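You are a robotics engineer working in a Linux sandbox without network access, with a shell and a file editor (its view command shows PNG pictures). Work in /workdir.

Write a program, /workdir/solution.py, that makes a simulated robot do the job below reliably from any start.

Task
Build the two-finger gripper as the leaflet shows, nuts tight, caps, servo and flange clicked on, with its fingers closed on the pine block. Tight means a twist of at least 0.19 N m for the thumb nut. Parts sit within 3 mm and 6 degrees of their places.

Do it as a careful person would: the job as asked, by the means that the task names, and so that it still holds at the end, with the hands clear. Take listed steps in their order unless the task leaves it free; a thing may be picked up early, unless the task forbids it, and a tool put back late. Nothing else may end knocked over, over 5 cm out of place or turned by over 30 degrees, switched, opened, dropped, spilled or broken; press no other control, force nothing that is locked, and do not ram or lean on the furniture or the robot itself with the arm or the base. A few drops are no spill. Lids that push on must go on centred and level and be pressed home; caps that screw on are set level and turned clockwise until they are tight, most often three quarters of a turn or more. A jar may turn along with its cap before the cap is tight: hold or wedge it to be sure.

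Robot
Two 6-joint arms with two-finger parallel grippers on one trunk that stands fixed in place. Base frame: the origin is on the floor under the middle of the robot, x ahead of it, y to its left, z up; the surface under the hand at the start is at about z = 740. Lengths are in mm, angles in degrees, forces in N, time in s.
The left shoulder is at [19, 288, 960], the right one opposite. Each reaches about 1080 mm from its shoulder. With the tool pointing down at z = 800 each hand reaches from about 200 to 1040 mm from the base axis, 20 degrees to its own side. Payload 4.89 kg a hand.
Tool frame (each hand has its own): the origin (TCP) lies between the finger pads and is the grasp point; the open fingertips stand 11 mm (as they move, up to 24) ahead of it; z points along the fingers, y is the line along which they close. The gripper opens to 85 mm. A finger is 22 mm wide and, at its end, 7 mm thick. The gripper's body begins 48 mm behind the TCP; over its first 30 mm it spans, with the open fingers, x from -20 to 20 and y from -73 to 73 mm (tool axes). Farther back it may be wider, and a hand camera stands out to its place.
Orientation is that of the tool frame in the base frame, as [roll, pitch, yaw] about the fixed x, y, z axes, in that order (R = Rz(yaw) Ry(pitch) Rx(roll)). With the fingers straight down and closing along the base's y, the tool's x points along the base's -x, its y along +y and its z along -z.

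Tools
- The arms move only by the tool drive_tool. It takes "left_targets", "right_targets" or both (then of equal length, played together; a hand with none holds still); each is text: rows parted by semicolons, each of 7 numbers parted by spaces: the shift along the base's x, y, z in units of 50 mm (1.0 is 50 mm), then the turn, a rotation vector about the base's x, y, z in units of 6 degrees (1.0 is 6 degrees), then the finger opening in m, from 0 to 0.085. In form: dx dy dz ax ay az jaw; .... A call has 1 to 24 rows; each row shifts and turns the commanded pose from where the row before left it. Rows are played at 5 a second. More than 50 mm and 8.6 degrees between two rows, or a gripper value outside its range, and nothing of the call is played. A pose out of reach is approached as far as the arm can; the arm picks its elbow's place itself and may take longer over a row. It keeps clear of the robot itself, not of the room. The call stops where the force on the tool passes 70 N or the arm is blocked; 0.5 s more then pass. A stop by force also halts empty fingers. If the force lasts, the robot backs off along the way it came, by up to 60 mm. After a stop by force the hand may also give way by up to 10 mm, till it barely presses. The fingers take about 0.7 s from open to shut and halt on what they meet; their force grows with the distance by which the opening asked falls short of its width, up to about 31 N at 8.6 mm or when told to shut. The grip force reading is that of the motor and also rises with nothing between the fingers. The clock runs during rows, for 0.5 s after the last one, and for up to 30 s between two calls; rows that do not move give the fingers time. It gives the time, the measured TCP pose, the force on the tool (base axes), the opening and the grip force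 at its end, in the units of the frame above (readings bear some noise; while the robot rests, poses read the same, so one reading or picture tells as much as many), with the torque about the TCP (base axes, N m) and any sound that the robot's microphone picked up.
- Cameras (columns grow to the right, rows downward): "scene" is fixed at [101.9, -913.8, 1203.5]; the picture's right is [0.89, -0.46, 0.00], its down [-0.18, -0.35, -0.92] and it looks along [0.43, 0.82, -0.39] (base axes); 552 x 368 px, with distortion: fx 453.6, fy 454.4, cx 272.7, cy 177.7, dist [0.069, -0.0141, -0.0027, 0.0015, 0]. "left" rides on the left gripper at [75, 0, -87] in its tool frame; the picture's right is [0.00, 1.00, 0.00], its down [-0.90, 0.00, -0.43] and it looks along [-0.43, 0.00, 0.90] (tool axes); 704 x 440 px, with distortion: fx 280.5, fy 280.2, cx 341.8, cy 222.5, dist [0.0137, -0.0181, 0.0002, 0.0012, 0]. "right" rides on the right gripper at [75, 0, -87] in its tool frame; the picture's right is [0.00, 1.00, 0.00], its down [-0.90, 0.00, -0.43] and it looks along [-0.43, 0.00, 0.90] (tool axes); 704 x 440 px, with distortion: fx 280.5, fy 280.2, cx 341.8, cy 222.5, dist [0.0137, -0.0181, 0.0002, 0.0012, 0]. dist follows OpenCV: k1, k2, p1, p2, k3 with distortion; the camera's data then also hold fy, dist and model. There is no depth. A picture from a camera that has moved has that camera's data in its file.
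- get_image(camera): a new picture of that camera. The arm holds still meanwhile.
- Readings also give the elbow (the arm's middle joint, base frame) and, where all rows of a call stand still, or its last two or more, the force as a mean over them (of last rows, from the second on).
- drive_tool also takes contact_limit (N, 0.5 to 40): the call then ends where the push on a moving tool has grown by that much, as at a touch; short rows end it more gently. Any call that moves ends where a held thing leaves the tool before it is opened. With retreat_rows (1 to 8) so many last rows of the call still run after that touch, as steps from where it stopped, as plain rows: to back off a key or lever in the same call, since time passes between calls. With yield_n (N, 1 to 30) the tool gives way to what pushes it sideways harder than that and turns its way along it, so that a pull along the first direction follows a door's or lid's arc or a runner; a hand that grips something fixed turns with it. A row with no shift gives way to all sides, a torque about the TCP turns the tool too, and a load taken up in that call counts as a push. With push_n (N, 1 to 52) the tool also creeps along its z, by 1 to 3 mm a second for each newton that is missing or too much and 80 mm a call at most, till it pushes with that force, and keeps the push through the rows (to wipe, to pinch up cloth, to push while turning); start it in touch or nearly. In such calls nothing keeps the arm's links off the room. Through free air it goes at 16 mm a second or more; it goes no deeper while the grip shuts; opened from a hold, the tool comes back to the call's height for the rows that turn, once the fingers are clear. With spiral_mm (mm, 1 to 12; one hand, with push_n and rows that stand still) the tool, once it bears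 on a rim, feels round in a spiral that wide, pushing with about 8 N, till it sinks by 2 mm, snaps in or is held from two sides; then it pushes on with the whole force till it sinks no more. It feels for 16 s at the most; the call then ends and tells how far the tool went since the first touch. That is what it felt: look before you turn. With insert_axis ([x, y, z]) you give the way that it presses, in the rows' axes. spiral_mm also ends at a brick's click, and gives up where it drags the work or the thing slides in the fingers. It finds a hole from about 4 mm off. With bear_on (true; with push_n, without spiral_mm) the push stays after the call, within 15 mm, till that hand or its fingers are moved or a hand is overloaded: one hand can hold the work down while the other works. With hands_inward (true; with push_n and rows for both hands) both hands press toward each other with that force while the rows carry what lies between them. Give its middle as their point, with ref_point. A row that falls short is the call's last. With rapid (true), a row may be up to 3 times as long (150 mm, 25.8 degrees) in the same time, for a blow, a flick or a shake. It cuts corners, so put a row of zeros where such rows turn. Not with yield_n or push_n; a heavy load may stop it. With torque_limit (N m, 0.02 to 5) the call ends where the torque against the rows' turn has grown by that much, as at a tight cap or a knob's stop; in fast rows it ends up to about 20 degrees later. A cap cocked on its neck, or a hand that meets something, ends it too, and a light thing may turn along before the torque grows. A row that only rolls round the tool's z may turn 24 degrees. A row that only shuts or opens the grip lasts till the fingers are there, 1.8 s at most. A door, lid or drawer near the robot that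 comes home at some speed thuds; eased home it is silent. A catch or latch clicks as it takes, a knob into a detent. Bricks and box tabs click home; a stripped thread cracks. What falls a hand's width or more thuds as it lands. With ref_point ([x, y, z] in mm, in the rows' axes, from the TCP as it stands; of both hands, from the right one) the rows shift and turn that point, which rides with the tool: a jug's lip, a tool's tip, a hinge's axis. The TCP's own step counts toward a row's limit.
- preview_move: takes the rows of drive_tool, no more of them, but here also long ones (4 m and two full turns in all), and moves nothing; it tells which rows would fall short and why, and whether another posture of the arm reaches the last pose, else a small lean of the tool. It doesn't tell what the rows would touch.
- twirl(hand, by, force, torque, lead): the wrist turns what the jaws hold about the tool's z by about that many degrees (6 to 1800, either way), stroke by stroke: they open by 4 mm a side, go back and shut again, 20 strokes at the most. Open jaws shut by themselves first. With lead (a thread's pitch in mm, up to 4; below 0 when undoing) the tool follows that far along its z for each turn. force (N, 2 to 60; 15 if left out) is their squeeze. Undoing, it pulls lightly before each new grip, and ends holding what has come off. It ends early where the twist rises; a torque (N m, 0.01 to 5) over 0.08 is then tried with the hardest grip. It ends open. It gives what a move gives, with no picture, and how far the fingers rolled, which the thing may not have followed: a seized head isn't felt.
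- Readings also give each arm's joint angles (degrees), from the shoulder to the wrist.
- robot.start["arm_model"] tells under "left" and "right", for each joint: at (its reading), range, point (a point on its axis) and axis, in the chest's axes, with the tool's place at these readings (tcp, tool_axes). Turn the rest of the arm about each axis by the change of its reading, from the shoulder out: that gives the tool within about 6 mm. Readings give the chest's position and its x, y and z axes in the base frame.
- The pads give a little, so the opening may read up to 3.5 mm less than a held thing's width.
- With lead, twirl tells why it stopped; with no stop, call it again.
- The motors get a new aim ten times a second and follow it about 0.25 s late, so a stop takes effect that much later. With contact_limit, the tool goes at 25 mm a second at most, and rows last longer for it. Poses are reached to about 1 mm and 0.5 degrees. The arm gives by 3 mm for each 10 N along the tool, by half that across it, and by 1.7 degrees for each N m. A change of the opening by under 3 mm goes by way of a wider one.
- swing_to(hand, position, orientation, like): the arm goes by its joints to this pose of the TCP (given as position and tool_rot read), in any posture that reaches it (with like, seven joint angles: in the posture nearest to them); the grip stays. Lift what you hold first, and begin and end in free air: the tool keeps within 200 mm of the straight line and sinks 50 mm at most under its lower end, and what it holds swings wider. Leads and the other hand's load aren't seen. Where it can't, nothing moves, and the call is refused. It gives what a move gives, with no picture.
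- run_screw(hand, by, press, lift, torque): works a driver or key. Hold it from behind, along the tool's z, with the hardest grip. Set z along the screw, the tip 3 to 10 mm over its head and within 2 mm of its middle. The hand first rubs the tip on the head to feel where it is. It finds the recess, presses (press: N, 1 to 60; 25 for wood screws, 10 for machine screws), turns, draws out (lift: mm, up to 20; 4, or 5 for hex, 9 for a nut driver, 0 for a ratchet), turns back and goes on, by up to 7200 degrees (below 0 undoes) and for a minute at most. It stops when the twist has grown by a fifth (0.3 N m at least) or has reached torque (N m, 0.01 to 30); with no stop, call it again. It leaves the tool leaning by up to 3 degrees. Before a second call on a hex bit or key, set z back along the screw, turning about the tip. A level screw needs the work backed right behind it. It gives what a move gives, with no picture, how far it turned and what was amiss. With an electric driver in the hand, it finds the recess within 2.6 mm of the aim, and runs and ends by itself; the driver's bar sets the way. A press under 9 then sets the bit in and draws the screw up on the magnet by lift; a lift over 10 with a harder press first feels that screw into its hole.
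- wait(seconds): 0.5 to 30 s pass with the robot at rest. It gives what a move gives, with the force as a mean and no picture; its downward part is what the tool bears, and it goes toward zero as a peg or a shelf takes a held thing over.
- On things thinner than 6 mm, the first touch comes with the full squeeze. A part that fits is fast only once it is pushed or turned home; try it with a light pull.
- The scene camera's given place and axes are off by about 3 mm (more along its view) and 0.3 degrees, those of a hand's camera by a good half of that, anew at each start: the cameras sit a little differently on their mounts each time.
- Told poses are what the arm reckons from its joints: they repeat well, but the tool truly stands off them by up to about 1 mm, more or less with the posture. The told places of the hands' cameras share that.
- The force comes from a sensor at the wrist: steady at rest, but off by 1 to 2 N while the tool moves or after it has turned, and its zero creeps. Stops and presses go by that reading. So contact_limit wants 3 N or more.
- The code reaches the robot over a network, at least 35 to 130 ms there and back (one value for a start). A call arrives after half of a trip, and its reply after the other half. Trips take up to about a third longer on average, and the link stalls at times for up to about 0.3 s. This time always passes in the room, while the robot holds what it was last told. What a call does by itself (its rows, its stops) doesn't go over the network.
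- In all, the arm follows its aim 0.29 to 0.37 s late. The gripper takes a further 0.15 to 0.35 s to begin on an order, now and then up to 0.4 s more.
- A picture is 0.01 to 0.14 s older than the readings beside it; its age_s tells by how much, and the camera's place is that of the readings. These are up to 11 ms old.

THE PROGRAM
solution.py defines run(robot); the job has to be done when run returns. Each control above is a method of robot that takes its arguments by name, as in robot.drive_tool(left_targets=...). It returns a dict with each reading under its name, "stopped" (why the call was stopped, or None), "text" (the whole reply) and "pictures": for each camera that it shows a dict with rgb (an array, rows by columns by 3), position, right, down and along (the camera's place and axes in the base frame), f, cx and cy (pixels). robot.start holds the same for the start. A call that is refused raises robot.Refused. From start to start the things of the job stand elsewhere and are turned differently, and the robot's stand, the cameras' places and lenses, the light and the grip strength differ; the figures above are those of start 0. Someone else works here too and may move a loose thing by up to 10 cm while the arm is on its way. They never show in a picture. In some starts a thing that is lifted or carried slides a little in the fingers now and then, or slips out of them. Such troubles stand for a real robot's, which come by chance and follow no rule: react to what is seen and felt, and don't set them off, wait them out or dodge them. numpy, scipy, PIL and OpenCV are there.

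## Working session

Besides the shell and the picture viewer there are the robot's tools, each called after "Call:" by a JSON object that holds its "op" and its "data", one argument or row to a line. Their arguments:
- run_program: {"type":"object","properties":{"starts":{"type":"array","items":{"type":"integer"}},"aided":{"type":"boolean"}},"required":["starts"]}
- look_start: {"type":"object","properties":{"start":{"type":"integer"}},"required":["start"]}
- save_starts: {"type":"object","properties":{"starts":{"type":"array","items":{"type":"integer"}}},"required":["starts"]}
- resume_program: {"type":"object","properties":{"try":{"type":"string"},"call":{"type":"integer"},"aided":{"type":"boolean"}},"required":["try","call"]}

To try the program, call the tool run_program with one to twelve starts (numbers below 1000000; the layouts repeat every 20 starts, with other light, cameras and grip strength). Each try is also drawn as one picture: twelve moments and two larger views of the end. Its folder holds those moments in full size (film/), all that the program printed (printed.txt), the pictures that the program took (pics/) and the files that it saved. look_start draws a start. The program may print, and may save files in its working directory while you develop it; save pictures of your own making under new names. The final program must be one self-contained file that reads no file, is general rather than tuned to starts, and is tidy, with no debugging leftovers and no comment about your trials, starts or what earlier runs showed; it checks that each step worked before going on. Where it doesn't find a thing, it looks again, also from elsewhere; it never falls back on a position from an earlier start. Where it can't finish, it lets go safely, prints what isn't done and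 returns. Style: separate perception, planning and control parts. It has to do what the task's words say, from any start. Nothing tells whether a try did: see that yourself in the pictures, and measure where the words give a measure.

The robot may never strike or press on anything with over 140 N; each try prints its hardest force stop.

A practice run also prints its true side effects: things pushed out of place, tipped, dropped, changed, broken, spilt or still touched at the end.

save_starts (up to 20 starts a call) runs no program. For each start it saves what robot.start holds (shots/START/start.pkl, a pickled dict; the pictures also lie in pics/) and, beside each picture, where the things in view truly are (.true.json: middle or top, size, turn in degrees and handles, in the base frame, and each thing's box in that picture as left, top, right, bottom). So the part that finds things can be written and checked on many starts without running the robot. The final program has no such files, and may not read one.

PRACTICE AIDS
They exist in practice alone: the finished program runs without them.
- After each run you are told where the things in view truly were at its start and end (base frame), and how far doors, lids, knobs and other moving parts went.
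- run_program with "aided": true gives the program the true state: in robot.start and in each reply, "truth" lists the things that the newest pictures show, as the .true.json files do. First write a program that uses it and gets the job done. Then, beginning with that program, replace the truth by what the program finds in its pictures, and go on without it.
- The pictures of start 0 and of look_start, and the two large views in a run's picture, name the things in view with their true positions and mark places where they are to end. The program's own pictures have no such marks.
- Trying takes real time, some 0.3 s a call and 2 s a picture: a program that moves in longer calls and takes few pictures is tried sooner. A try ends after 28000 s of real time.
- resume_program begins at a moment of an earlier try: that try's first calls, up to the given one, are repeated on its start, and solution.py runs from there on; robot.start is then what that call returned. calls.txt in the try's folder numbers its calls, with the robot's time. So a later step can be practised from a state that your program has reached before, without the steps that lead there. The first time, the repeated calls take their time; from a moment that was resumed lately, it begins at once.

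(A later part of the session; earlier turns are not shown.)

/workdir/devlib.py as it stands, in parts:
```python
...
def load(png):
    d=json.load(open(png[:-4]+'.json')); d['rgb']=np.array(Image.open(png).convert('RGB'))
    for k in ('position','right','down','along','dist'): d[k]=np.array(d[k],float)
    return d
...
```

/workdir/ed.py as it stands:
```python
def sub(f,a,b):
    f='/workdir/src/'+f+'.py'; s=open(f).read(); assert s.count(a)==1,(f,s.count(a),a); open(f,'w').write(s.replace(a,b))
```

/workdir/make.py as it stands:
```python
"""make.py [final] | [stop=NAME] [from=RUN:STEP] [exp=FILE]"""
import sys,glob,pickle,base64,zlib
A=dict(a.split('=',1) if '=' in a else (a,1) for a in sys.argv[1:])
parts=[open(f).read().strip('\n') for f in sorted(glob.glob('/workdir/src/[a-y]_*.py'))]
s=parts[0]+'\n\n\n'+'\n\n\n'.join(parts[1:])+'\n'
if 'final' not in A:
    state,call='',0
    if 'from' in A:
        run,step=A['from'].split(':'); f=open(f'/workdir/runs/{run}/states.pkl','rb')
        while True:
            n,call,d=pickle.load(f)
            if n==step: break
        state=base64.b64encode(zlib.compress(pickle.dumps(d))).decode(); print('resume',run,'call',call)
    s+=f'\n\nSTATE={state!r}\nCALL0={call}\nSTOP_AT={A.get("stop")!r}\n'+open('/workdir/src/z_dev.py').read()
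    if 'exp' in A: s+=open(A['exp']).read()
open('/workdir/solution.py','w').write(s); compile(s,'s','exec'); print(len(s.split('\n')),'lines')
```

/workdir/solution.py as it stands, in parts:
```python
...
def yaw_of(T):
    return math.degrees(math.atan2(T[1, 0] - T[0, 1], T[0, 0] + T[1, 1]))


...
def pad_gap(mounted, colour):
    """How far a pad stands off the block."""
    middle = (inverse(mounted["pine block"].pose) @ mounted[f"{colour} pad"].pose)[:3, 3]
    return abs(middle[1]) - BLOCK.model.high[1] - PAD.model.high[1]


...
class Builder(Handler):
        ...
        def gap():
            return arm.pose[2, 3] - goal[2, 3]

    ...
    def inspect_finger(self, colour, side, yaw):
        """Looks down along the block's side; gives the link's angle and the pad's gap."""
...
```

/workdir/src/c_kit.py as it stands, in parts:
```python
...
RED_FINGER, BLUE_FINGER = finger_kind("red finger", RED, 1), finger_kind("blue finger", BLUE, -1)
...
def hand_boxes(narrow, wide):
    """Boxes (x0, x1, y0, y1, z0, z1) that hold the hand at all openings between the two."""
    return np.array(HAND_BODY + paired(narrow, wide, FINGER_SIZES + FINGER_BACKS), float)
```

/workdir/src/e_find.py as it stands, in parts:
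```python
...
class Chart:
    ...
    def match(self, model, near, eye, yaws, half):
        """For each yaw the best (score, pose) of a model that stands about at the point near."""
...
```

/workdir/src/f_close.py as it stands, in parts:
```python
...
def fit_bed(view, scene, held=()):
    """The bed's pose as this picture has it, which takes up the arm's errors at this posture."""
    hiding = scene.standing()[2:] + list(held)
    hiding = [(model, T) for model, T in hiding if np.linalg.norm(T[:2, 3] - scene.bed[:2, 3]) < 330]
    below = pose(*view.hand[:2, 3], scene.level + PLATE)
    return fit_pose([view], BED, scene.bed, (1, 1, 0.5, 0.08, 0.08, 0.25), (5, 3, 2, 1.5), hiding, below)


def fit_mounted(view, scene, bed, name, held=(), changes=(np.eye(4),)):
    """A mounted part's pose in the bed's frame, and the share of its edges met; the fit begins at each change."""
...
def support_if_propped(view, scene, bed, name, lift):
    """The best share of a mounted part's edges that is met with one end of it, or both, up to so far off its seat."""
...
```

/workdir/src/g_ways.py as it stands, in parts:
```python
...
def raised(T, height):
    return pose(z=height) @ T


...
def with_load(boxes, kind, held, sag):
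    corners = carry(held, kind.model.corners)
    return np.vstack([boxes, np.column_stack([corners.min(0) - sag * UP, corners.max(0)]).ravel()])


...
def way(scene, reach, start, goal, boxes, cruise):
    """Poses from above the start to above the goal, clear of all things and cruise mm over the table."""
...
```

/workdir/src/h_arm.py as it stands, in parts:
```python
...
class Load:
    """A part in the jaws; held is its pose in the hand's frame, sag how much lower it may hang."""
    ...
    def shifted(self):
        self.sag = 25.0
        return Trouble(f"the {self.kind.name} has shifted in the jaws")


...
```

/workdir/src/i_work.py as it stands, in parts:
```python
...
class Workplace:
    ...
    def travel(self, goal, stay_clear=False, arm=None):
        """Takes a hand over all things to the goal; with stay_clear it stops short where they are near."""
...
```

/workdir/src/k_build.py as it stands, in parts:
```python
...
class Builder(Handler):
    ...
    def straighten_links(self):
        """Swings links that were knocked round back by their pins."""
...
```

```bash
cd /workdir && cp -r src src_028 && python - <<'EOF'
from ed import sub
sub('k_build', '''        part.pose, support = fit_mounted(view, scene, fit_bed(view, scene)[0], step.name)
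        if not holds or step.finish == "drop" and support < 0.42:
''', '''        bed = fit_bed(view, scene)[0]
        part.pose, support = fit_mounted(view, scene, bed, step.name)
        if step.finish == "drop":
            holds = support > max(0.42, support_if_propped(view, scene, bed, step.name, step.lead_in) - 0.06)
        if not holds:
''')
sub('k_build', '''        disturbed, last = False, None
''', '''        doubtful, last = step.kind in (RED_FINGER, BLUE_FINGER), None
''')
sub('k_build', '''                if disturbed and not any(map(scene.is_over_bed, scene.loose)):
                    self.straighten_links()
                    disturbed = False
''', '''                if doubtful and not any(map(scene.is_over_bed, scene.loose)):
                    self.straighten_links()
                    doubtful = False
''')
sub('k_build', '''                disturbed, last = True, trouble
''', '''                doubtful, last = True, trouble
''')
sub('k_build', '''        """Mounts one part, and puts right whatever goes wrong on the way."""
''', '''        """Mounts one part, and puts right whatever goes wrong; the links are checked then, and before a finger."""
''')
sub('k_build', '''        self.travel(raised(goal, step.lead_in + 20))
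        for _ in range(3):
''', '''        self.travel(raised(goal, step.lead_in + 15 + Load.SLIDE))
        for _ in range(3):
''')
sub('h_arm', '''    """A part in the jaws; held is its pose in the hand's frame, sag how much lower it may hang."""

''', '''    """A part in the jaws; held is its pose in the hand's frame, sag how much lower it may hang once it has shifted."""

    SLIDE = 12.0

''')
sub('h_arm', '''        if self.load:
            return with_load(hand_boxes(self.opening, self.opening), self.load.kind, self.load.held, self.load.sag)
''', '''        load = self.load
        if load:
            return with_load(hand_boxes(self.opening, self.opening), load.kind, load.held, max(load.sag, load.SLIDE))
''')
EOF
grep -n "boxes" src/*.py | grep -v "^src/g_ways" | head -30; cat t31.py; ls runs 2>/dev/null | tail -3; ls
```

```text
src/c_kit.py:174:    tip, boxes = -tip_reach(narrow), []
src/c_kit.py:177:        boxes += [(-half_x, half_x, y0, y1, tip + low, tip + high), (-half_x, half_x, -y1, -y0, tip + low, tip + high)]
src/c_kit.py:178:    return boxes
src/c_kit.py:181:def hand_boxes(narrow, wide):
src/d_view.py:33:        boxes = paired(self.opening, self.opening, FINGER_SIZES)
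src/d_view.py:34:        lumps = [list(itertools.product(b[:2], b[2:4], b[4:])) for b in boxes]
src/g_xgrasp.py:18:    def boxes(self, gap):
src/g_xgrasp.py:19:        return hand_boxes(self.width - 1, min(self.width + 2 * gap, WIDE_OPEN))
src/g_xgrasp.py:64:            if room(grasp.pinch @ pose(z=tip_reach(width)), hand_boxes(width + 4, width + 4), own) > 0:
src/g_xgrasp.py:72:    boxes = hand_boxes(width - 1, min(width + 2 * RELEASE, WIDE_OPEN))
src/g_xgrasp.py:76:        drop = 1 - lowest_corner(T @ hand, boxes)
src/g_xgrasp.py:84:    boxes = hand_boxes(width - 1, width + RELEASE)
src/g_xgrasp.py:90:            options.append((crowding(room(H, boxes, points)) + strain, spin))
src/g_xgrasp.py:135:                    if lowest_corner(H, grasp.boxes(gap)) > self.scene.level + 0.7]
src/g_xgrasp.py:138:            tight, gap = min((crowding(room(H, grasp.boxes(gap), points)) + cost, gap) for gap, cost in gaps)
src/g_xgrasp.py:164:        boxes = hand_boxes(load.width - 1, min(load.width + 2 * RELEASE, WIDE_OPEN))
src/g_xgrasp.py:180:                    tight = crowding(room(H, boxes, nearby(points, H[:2, 3], 330)) - 6)
src/g_xgrasp.py:200:            tight = sum(crowding(room(H, grasp.boxes(4), points)) for H in (path[0], path[-1]))
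src/h_arm.py:96:    def boxes(self):
src/h_arm.py:100:            return with_load(hand_boxes(self.opening, self.opening), load.kind, load.held, max(load.sag, load.SLIDE))
src/h_arm.py:101:        return hand_boxes(min(self.jaw, self.opening), min(max(self.jaw, self.opening), WIDE_OPEN))
src/i_work.py:22:        return way(self.scene, arm.reach, arm.aim, goal, arm.boxes, 12 if arm.load else 110)
src/i_work.py:34:            clear = max(clear_height(goal, arm.boxes, self.scene.obstacles(), 10), arm.reach.lowest(goal))
src/j_handle.py:83:        back = backed_off(goal, hand_boxes(width - 1, opening), self.scene.obstacles())
src/j_handle.py:120:        arm.go(backed_off(arm.aim, arm.boxes, np.vstack([self.scene.obstacles(), *points])), 20)
src/k_build.py:213:        back = backed_off(path[0], hand_boxes(0, 0), scene.obstacles())
import re,glob,sys,numpy as np,collections
R=collections.defaultdict(list)
for f in sorted(sum([glob.glob(f'runs/{n}_*/trace.txt') for n in sys.argv[1:]],[])):
    step='';on=False
    for l in open(f):
        if 'LOOK' in l: on="['look_from', 'confirm'" in l or "['look_from', 'mount'" in l; k0=l.split()[2]
        m=re.match(r' mounted (.*) \[(.*?)\] (\S+) was \[(.*?)\] (\S+) (\S+)',l)
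        if m and on:
            k=re.sub('red |blue |rear |front ','',m[1])
            R[k].append((float(m[6]),np.linalg.norm(np.array(m[2].split(),float)-np.array(m[4].split(),float)),abs((float(m[3])-float(m[5])+180)%360-180),f.split('/')[1].replace('_start',':')+'#'+k0))
for k,v in R.items():
    a=np.array([x[:3] for x in v]); print(f'{k:13s}',len(v),'sup',np.percentile(a[:,0],[0,5,25,50,90]).round(2),'dxy',np.percentile(a[:,1],[50,90,100]).round(1),'dyaw',np.percentile(a[:,2],[90,100]).round(1),[(x[3],x[0]) for x in sorted(v)[:3]])
028_start72
028_start74
028_start75
dev.py
devlib.py
ed.py
exp1.py
exp2.py
exp3.py
exp4.py
exp5.py
fitdev.py
make.py
mot.txt
pics
runs
shapes_dev.py
shots
solution.py
src
src_028
start0
t1.py
t10.py
t11.py
t12.py
t13.py
t14.py
t15.py
t16.py
t17.py
t18.py
t19.py
t2.py
t20.py
t21.py
t22.py
t23.py
t24.py
t25.py
t26.py
t27.py
t28.py
t29.py
t3.py
t30.py
t31.py
t32.py
t33.py
t34.py
t4.py
t5.py
t6.py
t7.py
t8.py
t9.py
tiles.py
tmp
tr.sh
```

```bash
cd /workdir && cat > t35.py <<'EOF'
import re,glob,sys,numpy as np,collections
R=collections.defaultdict(list)
for f in sorted(sum([glob.glob(f'runs/{n}_*/trace.txt') for n in sys.argv[1:]],[])):
    on=False
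    for l in open(f):
        if 'LOOK' in l: on="inspect_finger" in l; k0=l.split()[2]
        m=re.match(r' mounted (.*) \[(.*?)\] (\S+) was \[(.*?)\] (\S+) (\S+)',l)
        if m and on:
            k=re.sub('red |blue |rear |front ','',m[1])
            R[k].append((float(m[6]),f.split('/')[1].replace('_start',':')+'#'+k0))
for k,v in R.items():
    a=np.array([x[0] for x in v]); print(f'{k:13s}',len(v),'sup',np.percentile(a,[0,5,25,50,90]).round(2),sorted(v)[:14])
EOF
python t35.py 024 025 026 027 028; python make.py 'from=028_start62:servo'
```

```text
gear link     73 sup [0.37 0.62 0.74 0.8  0.84] [(0.37, '028:64#105'), (0.47, '028:64#107'), (0.59, '028:64#106'), (0.6, '028:75#107'), (0.64, '028:64#108'), (0.67, '028:74#149'), (0.71, '028:72#133'), (0.71, '028:74#151'), (0.72, '028:72#132'), (0.72, '028:72#134'), (0.72, '028:72#135'), (0.72, '028:72#137'), (0.72, '028:74#150'), (0.72, '028:74#152')]
pine block    73 sup [0.59 0.65 0.71 0.76 0.84] [(0.59, '028:64#108'), (0.61, '028:64#107'), (0.62, '028:72#133'), (0.65, '028:64#106'), (0.65, '028:74#152'), (0.67, '028:62#163'), (0.67, '028:74#150'), (0.68, '027:1#178'), (0.68, '028:62#162'), (0.68, '028:64#105'), (0.69, '028:66#95'), (0.69, '028:72#137'), (0.7, '027:16#176'), (0.7, '027:9#167')]
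pad           73 sup [0.42 0.58 0.69 0.75 0.81] [(0.42, '028:62#160'), (0.45, '028:62#162'), (0.53, '028:64#106'), (0.56, '028:74#150'), (0.6, '028:61#108'), (0.61, '027:1#176'), (0.61, '028:62#161'), (0.63, '027:16#174'), (0.63, '027:9#165'), (0.63, '028:64#105'), (0.63, '028:65#93'), (0.63, '028:72#133'), (0.64, '028:75#108'), (0.65, '028:64#108')]
resume 028_start62 call 269
2639 lines
```

```bash
cd /workdir && python - <<'EOF'
from ed import sub
sub('k_build', '''        """Looks down along the block's side; gives the link's angle and the pad's gap."""
''', '''        """Looks down along the block's side; gives the link's angle, the pad's gap and whether the pad is there."""
''')
sub('k_build', '''            scene.mounted[name].pose = fit_mounted(view, scene, bed, name, (), changes)[0]
        return side * yaw_of(scene.mounted[f"{colour} gear link"].pose), pad_gap(scene.mounted, colour)
''', '''            scene.mounted[name].pose, support = fit_mounted(view, scene, bed, name, (), changes)
        return side * yaw_of(scene.mounted[f"{colour} gear link"].pose), pad_gap(scene.mounted, colour), support > 0.47
''')
sub('k_build', '''            angle, gap = self.inspect_finger(colour, side, yaw)
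            seen_shut += 1
''', '''            angle, gap, seen = self.inspect_finger(colour, side, yaw)
            seen_shut = seen_shut + 1 if seen else 0
''')
EOF
python make.py 'from=028_start62:red finger'; awk 'length>120' solution.py | head -5 | cut -c1-100
```

```text
resume 028_start62 call 287
2639 lines
STATE='eJzN23t4E3W+x/FAKXdQdxGBdqEul2UVkBUVhMhEyq4IWC6CIte2JGUiaRrSaU8KEQIGSHGE7DJIwIARoxuWqEEjRsiS4
                arms={k: {x: y for x, y in a.__dict__.items() if x not in ('link', 'reach', 'load')}
                extra={k: v for k, v in b.__dict__.items() if k not in ('link', 'arms', 'arm', 'scen
    s = _obj(Scene, d); s.loose = [_obj(Thing, t) for t in s.loose]; s.mounted = {n: _obj(Thing, t) 
                if 'fall short' in r['text']: dlog('  ', Dev.calls, 'PREVIEW', r['text'][:150], 'has
```

Call:
{"op": "resume_program", "data": {
  "try": "028_start62",
  "call": 287
}}

```text
start 62: the program ran to its end; ended at 1375 s after 321 calls; force stops 0; side effects: none; picture: runs/029_start62/film.png
truly, at the start (base frame, mm): blue gear link middle [836.0, 249.0, 754.0], turned -19.0 degrees; plain link middle [414.0, 3.0, 754.0], turned 24.0 degrees; blue finger middle [588.0, 257.0, 756.0], turned -67.0 degrees; finger pad middle [395.0, -95.0, 752.0], turned -25.0 degrees; red gear link middle [459.0, -535.0, 754.0], turned 65.0 degrees; plain link middle [732.0, -352.0, 754.0], turned 71.0 degrees; red finger middle [467.0, -375.0, 756.0], turned 69.0 degrees; finger pad middle [588.0, -393.0, 752.0], turned 104.0 degrees; drive pinion middle [535.0, -275.0, 752.0], turned -99.0 degrees; gear cover middle [648.0, 446.0, 747.0], turned -83.0 degrees; pine block middle [613.0, -481.0, 786.0], turned -170.0 degrees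; pivot cap middle [412.0, 215.0, 748.0], turned 119.0 degrees; pivot cap middle [694.0, 237.0, 748.0], turned 35.0 degrees; thumb nut middle [493.0, 308.0, 749.0], turned -70.0 degrees; pivot cap middle [586.0, -277.0, 748.0], turned -18.0 degrees; pivot cap middle [400.0, -346.0, 748.0], turned 176.0 degrees
truly, at the end (base frame, mm): blue gear link middle [628.0, -26.0, 770.0], turned -59.0 degrees; plain link middle [569.0, -71.0, 770.0], turned -120.0 degrees; blue finger middle [641.0, -111.0, 782.0], turned -90.0 degrees; finger pad middle [633.0, -156.0, 788.0], turned -90.0 degrees; red gear link middle [562.0, -26.0, 770.0], turned -121.0 degrees; plain link middle [621.0, -71.0, 770.0], turned -59.0 degrees; red finger middle [550.0, -111.0, 782.0], turned -89.0 degrees; finger pad middle [558.0, -156.0, 788.0], turned 90.0 degrees; gear cover middle [595.0, 2.0, 774.0], turned -90.0 degrees; pine block middle [596.0, -175.0, 796.0], turned -90.0 degrees; pivot cap middle [647.0, -57.0, 784.0], turned 94.0 degrees; pivot cap middle [636.0, -94.0, 784.0], turned -31.0 degrees; thumb nut middle [595.0, 72.0, 783.0], turned -45.0 degrees; pivot cap middle [555.0, -94.0, 784.0], turned 83.0 degrees; pivot cap middle [543.0, -57.0, 784.0], turned -122.0 degrees; thumb nut middle [595.0, -68.0, 783.0], turned 143.0 degrees
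calls 608 step end real 1585
```

```bash
cd /workdir && grep -E "TROUBLE|STEP|swing|finger (red|blue)" runs/029_start62/trace.txt | cut -c1-150; python make.py
```

```text
STEP red finger call 287 real 853 cpu 1
 swing red gear link 1 -41.9 -> -31.8
 swing red plain link 1 -41.6 -> -41.3
 swing blue gear link 1 42.1 -> 33.4
 swing blue plain link 1 41.9 -> 41.8
 swing red gear link 1 -31.8 -> -42.4
 swing red plain link 1 -41.3 -> -41.3
 swing blue gear link 1 33.4 -> 40.3
 swing blue plain link 1 41.8 -> 41.8
STEP blue finger call 322 real 940 cpu 4
 swing red gear link 3 -41.9 -> -41.4
 swing blue gear link 1 40.3 -> 40.2
 swing blue plain link 1 41.8 -> 41.7
 swing red gear link 3 -41.4 -> -41.4
 swing blue gear link 1 40.2 -> 40.3
 swing blue plain link 1 41.7 -> 39.8
STEP rear red cap call 362 real 1032 cpu 9
TROUBLE 374 the pivot cap has slipped
 swing red gear link 3 -41.4 -> -41.3
 swing blue gear link 3 40.4 -> 40.5
TROUBLE 415 the pivot cap was put down
STEP front red cap call 444 real 1252 cpu 41
STEP rear blue cap call 467 real 1291 cpu 43
STEP front blue cap call 489 real 1336 cpu 44
STEP red pad call 510 real 1379 cpu 46
STEP blue pad call 534 real 1433 cpu 47
STEP pine block call 557 real 1480 cpu 49
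STEP end call 579
 finger red [30.71  3.8   1.  ]
 finger blue [30.4   4.04  1.  ]
 finger red [30.93 -0.18  1.  ]
 finger blue [31.09  0.7   1.  ]
2639 lines
```

View /workdir/runs/029_start62/film.png

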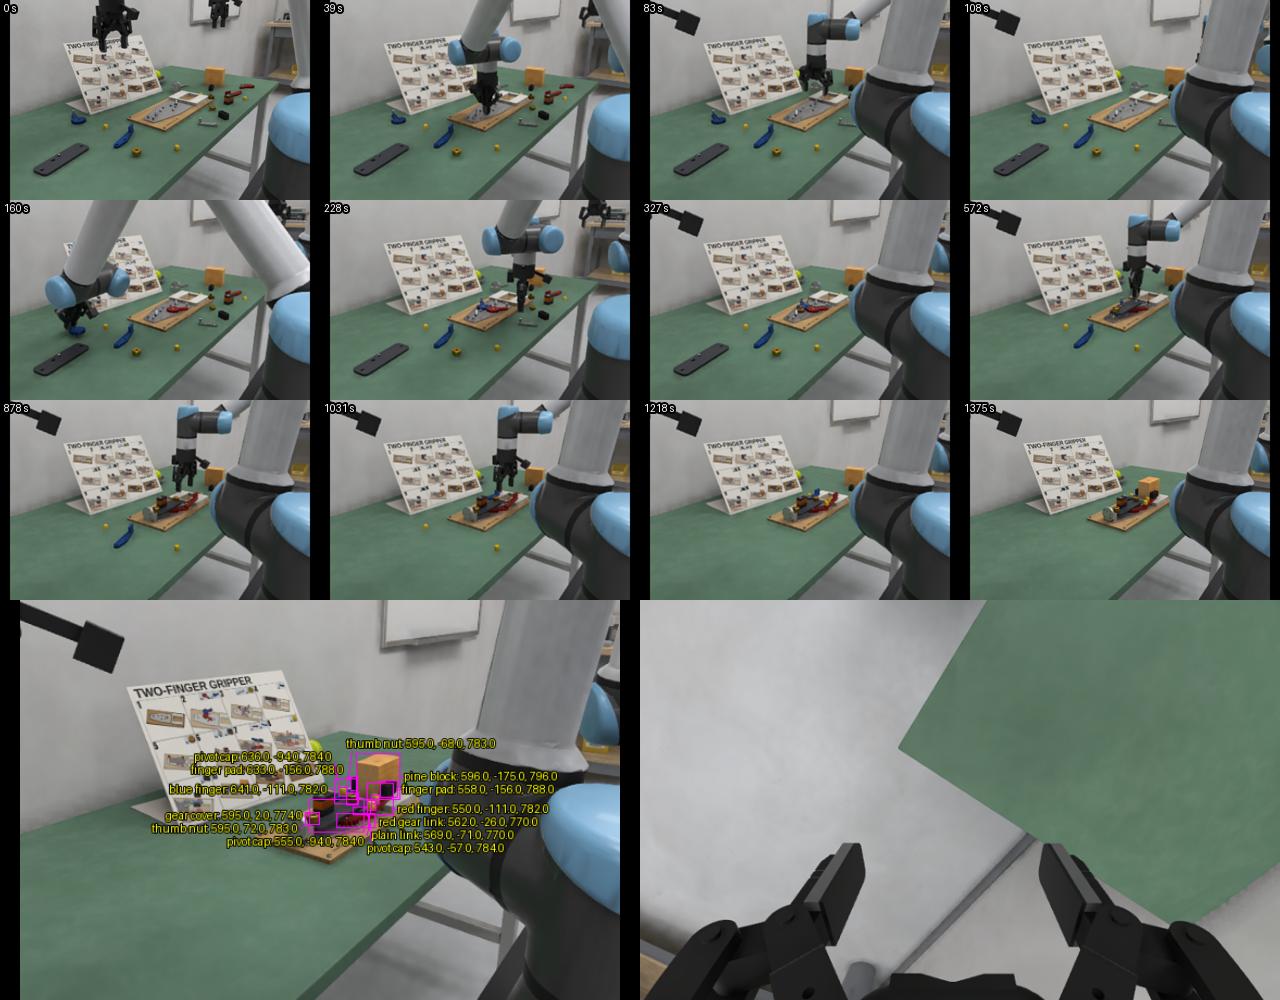

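Call:
{"op": "run_program", "data": {
  "starts": [76,77,78,79,80,81,82,83,84,85,86,87]
}}

```text
start 76: the program ran to its end; ended at 1405 s after 615 calls; force stops 0; side effects: none; picture: runs/030_start76/film.png
truly, at the start (base frame, mm): blue gear link middle [649.0, 341.0, 754.0], turned -3.0 degrees; plain link middle [715.0, 214.0, 754.0], turned -37.0 degrees; blue finger middle [422.0, 397.0, 756.0], turned 64.0 degrees; finger pad middle [605.0, 506.0, 752.0], turned -69.0 degrees; red gear link middle [735.0, -141.0, 754.0], turned -59.0 degrees; plain link middle [672.0, -274.0, 754.0], turned -39.0 degrees; red finger middle [448.0, -104.0, 756.0], turned -87.0 degrees; finger pad middle [465.0, -244.0, 752.0], turned -61.0 degrees; drive pinion middle [432.0, 60.0, 752.0], turned -95.0 degrees; gear cover middle [587.0, 603.0, 747.0], turned 9.0 degrees; pine block middle [475.0, -353.0, 786.0], turned 155.0 degrees; pivot cap middle [397.0, 148.0, 748.0], turned 117.0 degrees; pivot cap middle [418.0, 299.0, 748.0], turned -168.0 degrees; thumb nut middle [563.0, 324.0, 749.0], turned -94.0 degrees; pivot cap middle [740.0, -31.0, 748.0], turned 48.0 degrees; pivot cap middle [387.0, -81.0, 748.0], turned 44.0 degrees
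truly, at the end (base frame, mm): blue gear link middle [628.0, 124.0, 770.0], turned -61.0 degrees; plain link middle [569.0, 79.0, 770.0], turned -121.0 degrees; blue finger middle [639.0, 38.0, 782.0], turned -90.0 degrees; finger pad middle [557.0, -5.0, 788.0], turned 90.0 degrees; red gear link middle [562.0, 124.0, 770.0], turned -120.0 degrees; plain link middle [620.0, 79.0, 770.0], turned -61.0 degrees; red finger middle [549.0, 39.0, 782.0], turned -90.0 degrees; finger pad middle [632.0, -7.0, 788.0], turned -90.0 degrees; drive pinion middle [607.0, 177.0, 768.0], turned -9.0 degrees; gear cover middle [596.0, 152.0, 774.0], turned -90.0 degrees; pine block middle [594.0, -25.0, 796.0], turned 90.0 degrees; pivot cap middle [543.0, 93.0, 784.0], turned -172.0 degrees; pivot cap middle [555.0, 56.0, 784.0], turned -157.0 degrees; thumb nut middle [595.0, 222.0, 783.0], turned -47.0 degrees; pivot cap middle [634.0, 55.0, 784.0], turned 66.0 degrees; pivot cap middle [646.0, 92.0, 784.0], turned 47.0 degrees
calls 615 step end real 1679

start 77: the program ran to its end; ended at 1246 s after 559 calls; force stops 0; side effects: none; picture: runs/030_start77/film.png
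truly, at the start (base frame, mm): blue gear link middle [506.0, 327.0, 754.0], turned -91.0 degrees; plain link middle [329.0, 357.0, 754.0], turned 97.0 degrees; blue finger middle [569.0, 236.0, 756.0], turned -178.0 degrees; finger pad middle [679.0, 260.0, 752.0], turned 76.0 degrees; red gear link middle [536.0, -248.0, 754.0], turned -143.0 degrees; plain link middle [664.0, -83.0, 754.0], turned -48.0 degrees; red finger middle [488.0, -381.0, 756.0], turned -171.0 degrees; finger pad middle [364.0, -510.0, 752.0], turned -165.0 degrees; drive pinion middle [688.0, 107.0, 752.0], turned 27.0 degrees; gear cover middle [467.0, 472.0, 747.0], turned -140.0 degrees; pine block middle [616.0, -416.0, 786.0], turned 102.0 degrees; pivot cap middle [431.0, 236.0, 748.0], turned 174.0 degrees; pivot cap middle [424.0, -73.0, 748.0], turned 76.0 degrees; thumb nut middle [396.0, -151.0, 749.0], turned 34.0 degrees; pivot cap middle [386.0, -38.0, 748.0], turned 124.0 degrees; pivot cap middle [388.0, -458.0, 748.0], turned -55.0 degrees
truly, at the end (base frame, mm): blue gear link middle [579.0, 25.0, 770.0], turned -59.0 degrees; plain link middle [571.0, -20.0, 770.0], turned -59.0 degrees; blue finger middle [591.0, -61.0, 782.0], turned -91.0 degrees; finger pad middle [583.0, -105.0, 788.0], turned -90.0 degrees; red gear link middle [512.0, 24.0, 770.0], turned -120.0 degrees; plain link middle [519.0, -21.0, 770.0], turned -120.0 degrees; red finger middle [500.0, -61.0, 782.0], turned -90.0 degrees; finger pad middle [508.0, -106.0, 788.0], turned -90.0 degrees; gear cover middle [545.0, 52.0, 774.0], turned -90.0 degrees; pine block middle [545.0, -125.0, 796.0], turned 90.0 degrees; pivot cap middle [506.0, -45.0, 784.0], turned 155.0 degrees; pivot cap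 middle [586.0, -44.0, 784.0], turned 80.0 degrees; thumb nut middle [545.0, -18.0, 783.0], turned 32.0 degrees; pivot cap middle [493.0, -7.0, 784.0], turned 30.0 degrees; pivot cap middle [598.0, -7.0, 784.0], turned 53.0 degrees; thumb nut middle [545.0, 122.0, 783.0], turned -45.0 degrees
calls 559 step end real 1548

start 78: the program ran to its end; ended at 1216 s after 542 calls; force stops 0; side effects: none; picture: runs/030_start78/film.png
truly, at the start (base frame, mm): blue gear link middle [711.0, 389.0, 754.0], turned -9.0 degrees; plain link middle [362.0, 262.0, 754.0], turned 154.0 degrees; blue finger middle [508.0, 283.0, 756.0], turned 167.0 degrees; finger pad middle [374.0, 321.0, 752.0], turned 92.0 degrees; red gear link middle [640.0, -367.0, 754.0], turned -102.0 degrees; plain link middle [509.0, -321.0, 754.0], turned 10.0 degrees; red finger middle [398.0, -464.0, 756.0], turned 96.0 degrees; finger pad middle [548.0, -183.0, 752.0], turned 14.0 degrees; drive pinion middle [369.0, -224.0, 752.0], turned 116.0 degrees; gear cover middle [603.0, 560.0, 747.0], turned -51.0 degrees; pine block middle [504.0, -452.0, 786.0], turned 180.0 degrees; pivot cap middle [386.0, 382.0, 748.0], turned 71.0 degrees; pivot cap middle [392.0, 203.0, 748.0], turned 155.0 degrees; thumb nut middle [620.0, 281.0, 749.0], turned 154.0 degrees; pivot cap middle [456.0, -219.0, 748.0], turned -17.0 degrees; pivot cap middle [355.0, -147.0, 748.0], turned 153.0 degrees
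truly, at the end (base frame, mm): blue gear link middle [578.0, 74.0, 770.0], turned -59.0 degrees; plain link middle [571.0, 30.0, 770.0], turned -59.0 degrees; blue finger middle [590.0, -11.0, 782.0], turned -91.0 degrees; finger pad middle [582.0, -55.0, 788.0], turned -90.0 degrees; red gear link middle [512.0, 74.0, 770.0], turned -120.0 degrees; plain link middle [519.0, 29.0, 770.0], turned -120.0 degrees; red finger middle [500.0, -11.0, 782.0], turned -90.0 degrees; finger pad middle [507.0, -56.0, 788.0], turned 90.0 degrees; gear cover middle [545.0, 102.0, 774.0], turned -90.0 degrees; pine block middle [544.0, -75.0, 796.0], turned 90.0 degrees; pivot cap middle [505.0, 5.0, 784.0], turned 22.0 degrees; pivot cap middle [493.0, 42.0, 784.0], turned -149.0 degrees; thumb nut middle [545.0, 172.0, 783.0], turned -171.0 degrees; pivot cap middle [598.0, 43.0, 784.0], turned 4.0 degrees; pivot cap middle [585.0, 6.0, 784.0], turned 173.0 degrees; thumb nut middle [545.0, 32.0, 783.0], turned 92.0 degrees
calls 542 step end real 1465

start 79: the program ran to its end; ended at 1217 s after 508 calls; force stops 0; side effects: none; picture: runs/030_start79/film.png
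truly, at the start (base frame, mm): blue gear link middle [697.0, 488.0, 754.0], turned 65.0 degrees; plain link middle [388.0, 449.0, 754.0], turned 79.0 degrees; blue finger middle [531.0, 424.0, 756.0], turned 56.0 degrees; finger pad middle [398.0, 207.0, 752.0], turned 109.0 degrees; red gear link middle [594.0, -243.0, 754.0], turned -16.0 degrees; plain link middle [459.0, -331.0, 754.0], turned -66.0 degrees; red finger middle [669.0, -431.0, 756.0], turned 86.0 degrees; finger pad middle [525.0, -169.0, 752.0], turned -179.0 degrees; drive pinion middle [713.0, 56.0, 752.0], turned 56.0 degrees; gear cover middle [516.0, 582.0, 747.0], turned 29.0 degrees; pine block middle [422.0, -195.0, 786.0], turned -164.0 degrees; pivot cap middle [728.0, 207.0, 748.0], turned -66.0 degrees; pivot cap middle [443.0, 391.0, 748.0], turned -73.0 degrees; thumb nut middle [787.0, 349.0, 749.0], turned -176.0 degrees; pivot cap middle [462.0, 37.0, 748.0], turned 43.0 degrees; pivot cap middle [430.0, -67.0, 748.0], turned 152.0 degrees
truly, at the end (base frame, mm): blue gear link middle [629.0, 124.0, 770.0], turned -58.0 degrees; plain link middle [622.0, 80.0, 770.0], turned -58.0 degrees; blue finger middle [642.0, 39.0, 782.0], turned -91.0 degrees; finger pad middle [558.0, -5.0, 788.0], turned -90.0 degrees; red gear link middle [562.0, 124.0, 770.0], turned -121.0 degrees; plain link middle [569.0, 80.0, 770.0], turned -120.0 degrees; red finger middle [550.0, 39.0, 782.0], turned -89.0 degrees; finger pad middle [633.0, -5.0, 788.0], turned -91.0 degrees; drive pinion middle [607.0, 177.0, 768.0], turned 97.0 degrees; gear cover middle [595.0, 152.0, 774.0], turned -90.0 degrees; pine block middle [596.0, -25.0, 796.0], turned -90.0 degrees; pivot cap middle [636.0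, 56.0, 784.0], turned -164.0 degrees; pivot cap middle [555.0, 56.0, 784.0], turned -91.0 degrees; thumb nut middle [595.0, 82.0, 783.0], turned 130.0 degrees; pivot cap middle [543.0, 93.0, 784.0], turned 114.0 degrees; pivot cap middle [648.0, 93.0, 784.0], turned 129.0 degrees
calls 508 step end real 1453

start 80: the program ran to its end; ended at 1215 s after 527 calls; force stops 0; side effects: none; picture: runs/030_start80/film.png
truly, at the start (base frame, mm): blue gear link middle [634.0, 258.0, 754.0], turned -97.0 degrees; plain link middle [645.0, 93.0, 754.0], turned 78.0 degrees; blue finger middle [379.0, 376.0, 756.0], turned -88.0 degrees; finger pad middle [444.0, 510.0, 752.0], turned -44.0 degrees; red gear link middle [599.0, -393.0, 754.0], turned 5.0 degrees; plain link middle [332.0, -60.0, 754.0], turned -9.0 degrees; red finger middle [505.0, -260.0, 756.0], turned 20.0 degrees; finger pad middle [466.0, -498.0, 752.0], turned 132.0 degrees; drive pinion middle [352.0, -118.0, 752.0], turned 160.0 degrees; gear cover middle [626.0, 419.0, 747.0], turned -154.0 degrees; pine block middle [453.0, -404.0, 786.0], turned -92.0 degrees; pivot cap middle [360.0, 8.0, 748.0], turned 128.0 degrees; pivot cap middle [361.0, 192.0, 748.0], turned 32.0 degrees; thumb nut middle [392.0, -207.0, 749.0], turned 164.0 degrees; pivot cap middle [369.0, -302.0, 748.0], turned -111.0 degrees; pivot cap middle [601.0, -325.0, 748.0], turned -31.0 degrees
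truly, at the end (base frame, mm): blue gear link middle [529.0, 74.0, 770.0], turned -58.0 degrees; plain link middle [522.0, 30.0, 770.0], turned -58.0 degrees; blue finger middle [542.0, -11.0, 782.0], turned -91.0 degrees; finger pad middle [458.0, -55.0, 788.0], turned 90.0 degrees; red gear link middle [462.0, 74.0, 770.0], turned -121.0 degrees; plain link middle [469.0, 29.0, 770.0], turned -120.0 degrees; red finger middle [450.0, -11.0, 782.0], turned -89.0 degrees; finger pad middle [534.0, -55.0, 788.0], turned 89.0 degrees; gear cover middle [495.0, 102.0, 774.0], turned -90.0 degrees; pine block middle [496.0, -75.0, 796.0], turned -90.0 degrees; pivot cap middle [443.0, 43.0, 784.0], turned -162.0 degrees; pivot cap middle [455.0, 6.0, 784.0], turned 29.0 degrees; thumb nut middle [495.0, 172.0, 783.0], turned 172.0 degrees; pivot cap middle [548.0, 43.0, 784.0], turned -104.0 degrees; pivot cap middle [536.0, 6.0, 784.0], turned 21.0 degrees; thumb nut middle [495.0, 32.0, 783.0], turned -81.0 degrees
calls 527 step end real 1417

start 81: the program ran to its end; ended at 1282 s after 564 calls; force stops 0; side effects: none; picture: runs/030_start81/film.png
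truly, at the start (base frame, mm): blue gear link middle [573.0, 322.0, 754.0], turned 66.0 degrees; plain link middle [736.0, 205.0, 754.0], turned 49.0 degrees; blue finger middle [426.0, 165.0, 756.0], turned -52.0 degrees; finger pad middle [639.0, 157.0, 752.0], turned 169.0 degrees; red gear link middle [426.0, -309.0, 754.0], turned 66.0 degrees; plain link middle [489.0, -498.0, 754.0], turned 19.0 degrees; red finger middle [437.0, -415.0, 756.0], turned -14.0 degrees; finger pad middle [510.0, -571.0, 752.0], turned -170.0 degrees; drive pinion middle [446.0, 309.0, 752.0], turned -40.0 degrees; gear cover middle [642.0, 482.0, 747.0], turned -172.0 degrees; pine block middle [683.0, -336.0, 786.0], turned 115.0 degrees; pivot cap middle [739.0, 139.0, 748.0], turned -163.0 degrees; pivot cap middle [593.0, 208.0, 748.0], turned 4.0 degrees; thumb nut middle [417.0, 255.0, 749.0], turned -7.0 degrees; pivot cap middle [384.0, -34.0, 748.0], turned 179.0 degrees; pivot cap middle [471.0, -17.0, 748.0], turned 3.0 degrees
truly, at the end (base frame, mm): blue gear link middle [629.0, -26.0, 770.0], turned -59.0 degrees; plain link middle [621.0, -71.0, 770.0], turned -59.0 degrees; blue finger middle [641.0, -111.0, 782.0], turned -91.0 degrees; finger pad middle [633.0, -155.0, 788.0], turned -90.0 degrees; red gear link middle [562.0, -26.0, 770.0], turned -120.0 degrees; plain link middle [569.0, -71.0, 770.0], turned -120.0 degrees; red finger middle [550.0, -112.0, 782.0], turned -89.0 degrees; finger pad middle [558.0, -156.0, 788.0], turned -90.0 degrees; gear cover middle [595.0, 2.0, 774.0], turned -90.0 degrees; pine block middle [596.0, -175.0, 796.0], turned 90.0 degrees; pivot cap middle [636.0, -94.0, 784.0], turned 99.0 degrees; pivot cap middle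 [648.0, -57.0, 784.0], turned 55.0 degrees; thumb nut middle [595.0, 72.0, 783.0], turned -151.0 degrees; pivot cap middle [543.0, -58.0, 784.0], turned -111.0 degrees; pivot cap middle [556.0, -95.0, 784.0], turned -32.0 degrees; thumb nut middle [595.0, -68.0, 783.0], turned 51.0 degrees
calls 564 step end real 1564

start 82: the program ran to its end; ended at 1185 s after 526 calls; force stops 0; side effects: none; picture: runs/030_start82/film.png
truly, at the start (base frame, mm): blue gear link middle [836.0, 249.0, 754.0], turned -19.0 degrees; plain link middle [414.0, 3.0, 754.0], turned 24.0 degrees; blue finger middle [588.0, 257.0, 756.0], turned -67.0 degrees; finger pad middle [395.0, -95.0, 752.0], turned -25.0 degrees; red gear link middle [459.0, -535.0, 754.0], turned 65.0 degrees; plain link middle [733.0, -352.0, 754.0], turned 71.0 degrees; red finger middle [467.0, -375.0, 756.0], turned 69.0 degrees; finger pad middle [589.0, -393.0, 752.0], turned 104.0 degrees; drive pinion middle [535.0, -275.0, 752.0], turned -98.0 degrees; gear cover middle [648.0, 447.0, 747.0], turned -83.0 degrees; pine block middle [613.0, -481.0, 786.0], turned -170.0 degrees; pivot cap middle [412.0, 215.0, 748.0], turned 119.0 degrees; pivot cap middle [694.0, 238.0, 748.0], turned 35.0 degrees; thumb nut middle [493.0, 309.0, 749.0], turned -70.0 degrees; pivot cap middle [586.0, -276.0, 748.0], turned -18.0 degrees; pivot cap middle [401.0, -345.0, 748.0], turned 176.0 degrees
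truly, at the end (base frame, mm): blue gear link middle [628.0, -26.0, 770.0], turned -59.0 degrees; plain link middle [569.0, -70.0, 770.0], turned -120.0 degrees; blue finger middle [641.0, -111.0, 782.0], turned -90.0 degrees; finger pad middle [633.0, -155.0, 788.0], turned -90.0 degrees; red gear link middle [562.0, -25.0, 770.0], turned -121.0 degrees; plain link middle [621.0, -71.0, 770.0], turned -59.0 degrees; red finger middle [550.0, -111.0, 782.0], turned -89.0 degrees; finger pad middle [558.0, -155.0, 788.0], turned 90.0 degrees; drive pinion middle [607.0, 27.0, 768.0], turned 26.0 degrees; gear cover middle [595.0, 2.0, 774.0], turned -90.0 degrees; pine block middle [596.0, -175.0, 796.0], turned -90.0 degrees; pivot cap middle [647.0, -57.0, 784.0], turned 31.0 degrees; pivot cap middle [635.0, -94.0, 784.0], turned -7.0 degrees; thumb nut middle [595.0, 72.0, 783.0], turned -47.0 degrees; pivot cap middle [556.0, -94.0, 784.0], turned 54.0 degrees; pivot cap middle [543.0, -57.0, 784.0], turned -127.0 degrees
calls 526 step end real 1435

start 83: the program ran to its end; ended at 1194 s after 547 calls; force stops 0; side effects: none; picture: runs/030_start83/film.png
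truly, at the start (base frame, mm): blue gear link middle [619.0, 290.0, 754.0], turned -122.0 degrees; plain link middle [277.0, 235.0, 754.0], turned -96.0 degrees; blue finger middle [385.0, 208.0, 756.0], turned 179.0 degrees; finger pad middle [523.0, 271.0, 752.0], turned 28.0 degrees; red gear link middle [633.0, -310.0, 754.0], turned 46.0 degrees; plain link middle [376.0, -200.0, 754.0], turned -56.0 degrees; red finger middle [416.0, -402.0, 756.0], turned -106.0 degrees; finger pad middle [310.0, -325.0, 752.0], turned 118.0 degrees; drive pinion middle [349.0, 86.0, 752.0], turned -88.0 degrees; gear cover middle [401.0, 355.0, 747.0], turned -144.0 degrees; pine block middle [653.0, -507.0, 786.0], turned 2.0 degrees; pivot cap middle [638.0, 16.0, 748.0], turned -140.0 degrees; pivot cap middle [497.0, 169.0, 748.0], turned -98.0 degrees; thumb nut middle [616.0, 128.0, 749.0], turned 143.0 degrees; pivot cap middle [385.0, -33.0, 748.0], turned -130.0 degrees; pivot cap middle [366.0, -139.0, 748.0], turned 51.0 degrees
truly, at the end (base frame, mm): blue gear link middle [528.0, -26.0, 770.0], turned -59.0 degrees; plain link middle [469.0, -70.0, 770.0], turned -121.0 degrees; blue finger middle [540.0, -112.0, 782.0], turned -91.0 degrees; finger pad middle [457.0, -155.0, 788.0], turned -90.0 degrees; red gear link middle [461.0, -25.0, 770.0], turned -121.0 degrees; plain link middle [521.0, -71.0, 770.0], turned -60.0 degrees; red finger middle [449.0, -111.0, 782.0], turned -89.0 degrees; finger pad middle [532.0, -156.0, 788.0], turned -90.0 degrees; gear cover middle [495.0, 2.0, 774.0], turned -90.0 degrees; pine block middle [494.0, -175.0, 796.0], turned 90.0 degrees; pivot cap middle [535.0, -95.0, 784.0], turned -133.0 degrees; pivot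 cap middle [442.0, -57.0, 784.0], turned 122.0 degrees; thumb nut middle [495.0, -68.0, 783.0], turned 106.0 degrees; pivot cap middle [455.0, -94.0, 784.0], turned -118.0 degrees; pivot cap middle [547.0, -57.0, 784.0], turned 58.0 degrees; thumb nut middle [495.0, 72.0, 783.0], turned 41.0 degrees
calls 547 step end real 1464

start 84: the program ran to its end; ended at 1165 s after 503 calls; force stops 0; side effects: none; picture: runs/030_start84/film.png
truly, at the start (base frame, mm): blue gear link middle [666.0, 301.0, 754.0], turned 8.0 degrees; plain link middle [580.0, 241.0, 754.0], turned 92.0 degrees; blue finger middle [494.0, 173.0, 756.0], turned -102.0 degrees; finger pad middle [413.0, 394.0, 752.0], turned -30.0 degrees; red gear link middle [661.0, -362.0, 754.0], turned -167.0 degrees; plain link middle [457.0, -537.0, 754.0], turned -161.0 degrees; red finger middle [527.0, -455.0, 756.0], turned -87.0 degrees; finger pad middle [474.0, -343.0, 752.0], turned -13.0 degrees; drive pinion middle [415.0, -105.0, 752.0], turned 158.0 degrees; gear cover middle [420.0, 193.0, 747.0], turned -89.0 degrees; pine block middle [728.0, -538.0, 786.0], turned 39.0 degrees; pivot cap middle [451.0, 47.0, 748.0], turned 22.0 degrees; pivot cap middle [598.0, 374.0, 748.0], turned 71.0 degrees; thumb nut middle [502.0, 295.0, 749.0], turned -5.0 degrees; pivot cap middle [479.0, -12.0, 748.0], turned 174.0 degrees; pivot cap middle [475.0, -433.0, 748.0], turned -18.0 degrees
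truly, at the end (base frame, mm): blue gear link middle [628.0, -76.0, 770.0], turned -59.0 degrees; plain link middle [621.0, -121.0, 770.0], turned -59.0 degrees; blue finger middle [640.0, -161.0, 782.0], turned -91.0 degrees; finger pad middle [632.0, -205.0, 788.0], turned 90.0 degrees; red gear link middle [561.0, -75.0, 770.0], turned -121.0 degrees; plain link middle [569.0, -120.0, 770.0], turned -121.0 degrees; red finger middle [549.0, -161.0, 782.0], turned -89.0 degrees; finger pad middle [557.0, -205.0, 788.0], turned 90.0 degrees; gear cover middle [595.0, -48.0, 774.0], turned -90.0 degrees; pine block middle [595.0, -225.0, 796.0], turned 90.0 degrees; pivot cap middle [635.0, -144.0, 784.0], turned -47.0 degrees; pivot cap middle [647.0, -107.0, 784.0], turned 17.0 degrees; thumb nut middle [595.0, 22.0, 783.0], turned 3.0 degrees; pivot cap middle [555.0, -144.0, 784.0], turned -128.0 degrees; pivot cap middle [542.0, -107.0, 784.0], turned 24.0 degrees; thumb nut middle [595.0, -118.0, 783.0], turned 151.0 degrees
calls 503 step end real 1417

start 85: the program ran to its end; ended at 1256 s after 543 calls; force stops 0; side effects: none; picture: runs/030_start85/film.png
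truly, at the start (base frame, mm): blue gear link middle [602.0, 268.0, 754.0], turned 118.0 degrees; plain link middle [662.0, -93.0, 754.0], turned -68.0 degrees; blue finger middle [433.0, 262.0, 756.0], turned -75.0 degrees; finger pad middle [394.0, 136.0, 752.0], turned 0.0 degrees; red gear link middle [619.0, -269.0, 754.0], turned -131.0 degrees; plain link middle [351.0, -253.0, 754.0], turned -90.0 degrees; red finger middle [577.0, -485.0, 756.0], turned 55.0 degrees; finger pad middle [392.0, -539.0, 752.0], turned 37.0 degrees; drive pinion middle [514.0, 277.0, 752.0], turned -75.0 degrees; gear cover middle [429.0, 433.0, 747.0], turned -20.0 degrees; pine block middle [436.0, -402.0, 786.0], turned 85.0 degrees; pivot cap middle [366.0, 298.0, 748.0], turned 41.0 degrees; pivot cap middle [353.0, 259.0, 748.0], turned -175.0 degrees; thumb nut middle [377.0, -56.0, 749.0], turned -78.0 degrees; pivot cap middle [407.0, -120.0, 748.0], turned 53.0 degrees; pivot cap middle [451.0, -282.0, 748.0], turned -66.0 degrees
truly, at the end (base frame, mm): blue gear link middle [578.0, 24.0, 770.0], turned -60.0 degrees; plain link middle [571.0, -21.0, 770.0], turned -60.0 degrees; blue finger middle [590.0, -62.0, 782.0], turned -91.0 degrees; finger pad middle [582.0, -106.0, 788.0], turned 90.0 degrees; red gear link middle [512.0, 24.0, 770.0], turned -120.0 degrees; plain link middle [519.0, -21.0, 770.0], turned -120.0 degrees; red finger middle [500.0, -61.0, 782.0], turned -90.0 degrees; finger pad middle [507.0, -106.0, 788.0], turned 90.0 degrees; gear cover middle [545.0, 52.0, 774.0], turned -90.0 degrees; pine block middle [545.0, -125.0, 796.0], turned 90.0 degrees; pivot cap middle [505.0, -44.0, 784.0], turned -51.0 degrees; pivot cap middle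 [493.0, -7.0, 784.0], turned -134.0 degrees; thumb nut middle [545.0, -18.0, 783.0], turned -86.0 degrees; pivot cap middle [585.0, -45.0, 784.0], turned 26.0 degrees; pivot cap middle [597.0, -7.0, 784.0], turned -91.0 degrees; thumb nut middle [545.0, 122.0, 783.0], turned -116.0 degrees
calls 543 step end real 1538

start 86: the program ran to its end; ended at 1204 s after 535 calls; force stops 0; side effects: none; picture: runs/030_start86/film.png
truly, at the start (base frame, mm): blue gear link middle [738.0, 332.0, 754.0], turned 31.0 degrees; plain link middle [727.0, 26.0, 754.0], turned 117.0 degrees; blue finger middle [537.0, 233.0, 756.0], turned -120.0 degrees; finger pad middle [400.0, -81.0, 752.0], turned 27.0 degrees; red gear link middle [699.0, -302.0, 754.0], turned -87.0 degrees; plain link middle [409.0, -183.0, 754.0], turned 90.0 degrees; red finger middle [691.0, -494.0, 756.0], turned -119.0 degrees; finger pad middle [452.0, 53.0, 752.0], turned 105.0 degrees; drive pinion middle [384.0, -277.0, 752.0], turned -137.0 degrees; gear cover middle [535.0, 417.0, 747.0], turned 142.0 degrees; pine block middle [516.0, -505.0, 786.0], turned -19.0 degrees; pivot cap middle [647.0, 181.0, 748.0], turned -54.0 degrees; pivot cap middle [390.0, 125.0, 748.0], turned 157.0 degrees; thumb nut middle [486.0, -141.0, 749.0], turned 162.0 degrees; pivot cap middle [368.0, -167.0, 748.0], turned -118.0 degrees; pivot cap middle [462.0, -378.0, 748.0], turned -33.0 degrees
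truly, at the end (base frame, mm): blue gear link middle [628.0, -26.0, 770.0], turned -59.0 degrees; plain link middle [621.0, -71.0, 770.0], turned -59.0 degrees; blue finger middle [640.0, -112.0, 782.0], turned -91.0 degrees; finger pad middle [632.0, -156.0, 788.0], turned 90.0 degrees; red gear link middle [562.0, -26.0, 770.0], turned -120.0 degrees; plain link middle [569.0, -71.0, 770.0], turned -120.0 degrees; red finger middle [550.0, -111.0, 782.0], turned -90.0 degrees; finger pad middle [557.0, -156.0, 788.0], turned -90.0 degrees; gear cover middle [595.0, 2.0, 774.0], turned -90.0 degrees; pine block middle [595.0, -175.0, 796.0], turned 90.0 degrees; pivot cap middle [635.0, -94.0, 784.0], turned -48.0 degrees; pivot cap middle [647.0, -57.0, 784.0], turned 163.0 degrees; thumb nut middle [595.0, -68.0, 783.0], turned 147.0 degrees; pivot cap middle [555.0, -94.0, 784.0], turned -45.0 degrees; pivot cap middle [543.0, -57.0, 784.0], turned 10.0 degrees; thumb nut middle [595.0, 72.0, 783.0], turned -104.0 degrees
calls 535 step end real 1454

start 87: the program ran to its end; ended at 1154 s after 502 calls; force stops 0; side effects: none; picture: runs/030_start87/film.png
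truly, at the start (base frame, mm): blue gear link middle [514.0, 304.0, 754.0], turned -6.0 degrees; plain link middle [639.0, 130.0, 754.0], turned -63.0 degrees; blue finger middle [354.0, 383.0, 756.0], turned 103.0 degrees; finger pad middle [345.0, 252.0, 752.0], turned -75.0 degrees; red gear link middle [602.0, -346.0, 754.0], turned -80.0 degrees; plain link middle [407.0, -335.0, 754.0], turned 126.0 degrees; red finger middle [411.0, -248.0, 756.0], turned 178.0 degrees; finger pad middle [289.0, -231.0, 752.0], turned 132.0 degrees; drive pinion middle [298.0, 122.0, 752.0], turned 108.0 degrees; gear cover middle [553.0, 427.0, 747.0], turned 166.0 degrees; pine block middle [451.0, -498.0, 786.0], turned -17.0 degrees; pivot cap middle [407.0, 360.0, 748.0], turned -92.0 degrees; pivot cap middle [564.0, 223.0, 748.0], turned 145.0 degrees; thumb nut middle [369.0, 32.0, 749.0], turned 81.0 degrees; pivot cap middle [393.0, 201.0, 748.0], turned 39.0 degrees; pivot cap middle [650.0, -210.0, 748.0], turned 43.0 degrees
truly, at the end (base frame, mm): blue gear link middle [529.0, 24.0, 770.0], turned -58.0 degrees; plain link middle [521.0, -20.0, 770.0], turned -59.0 degrees; blue finger middle [541.0, -61.0, 782.0], turned -91.0 degrees; finger pad middle [457.0, -106.0, 788.0], turned 90.0 degrees; red gear link middle [462.0, 24.0, 770.0], turned -121.0 degrees; plain link middle [469.0, -21.0, 770.0], turned -120.0 degrees; red finger middle [450.0, -62.0, 782.0], turned -90.0 degrees; finger pad middle [532.0, -105.0, 788.0], turned 90.0 degrees; gear cover middle [495.0, 51.0, 774.0], turned -90.0 degrees; pine block middle [495.0, -125.0, 796.0], turned 90.0 degrees; pivot cap middle [548.0, -7.0, 784.0], turned -86.0 degrees; pivot cap middle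 [443.0, -8.0, 784.0], turned -174.0 degrees; thumb nut middle [495.0, 122.0, 783.0], turned 178.0 degrees; pivot cap middle [455.0, -45.0, 784.0], turned -24.0 degrees; pivot cap middle [535.0, -44.0, 784.0], turned -26.0 degrees; thumb nut middle [495.0, -18.0, 783.0], turned -124.0 degrees
calls 502 step end real 1391
```

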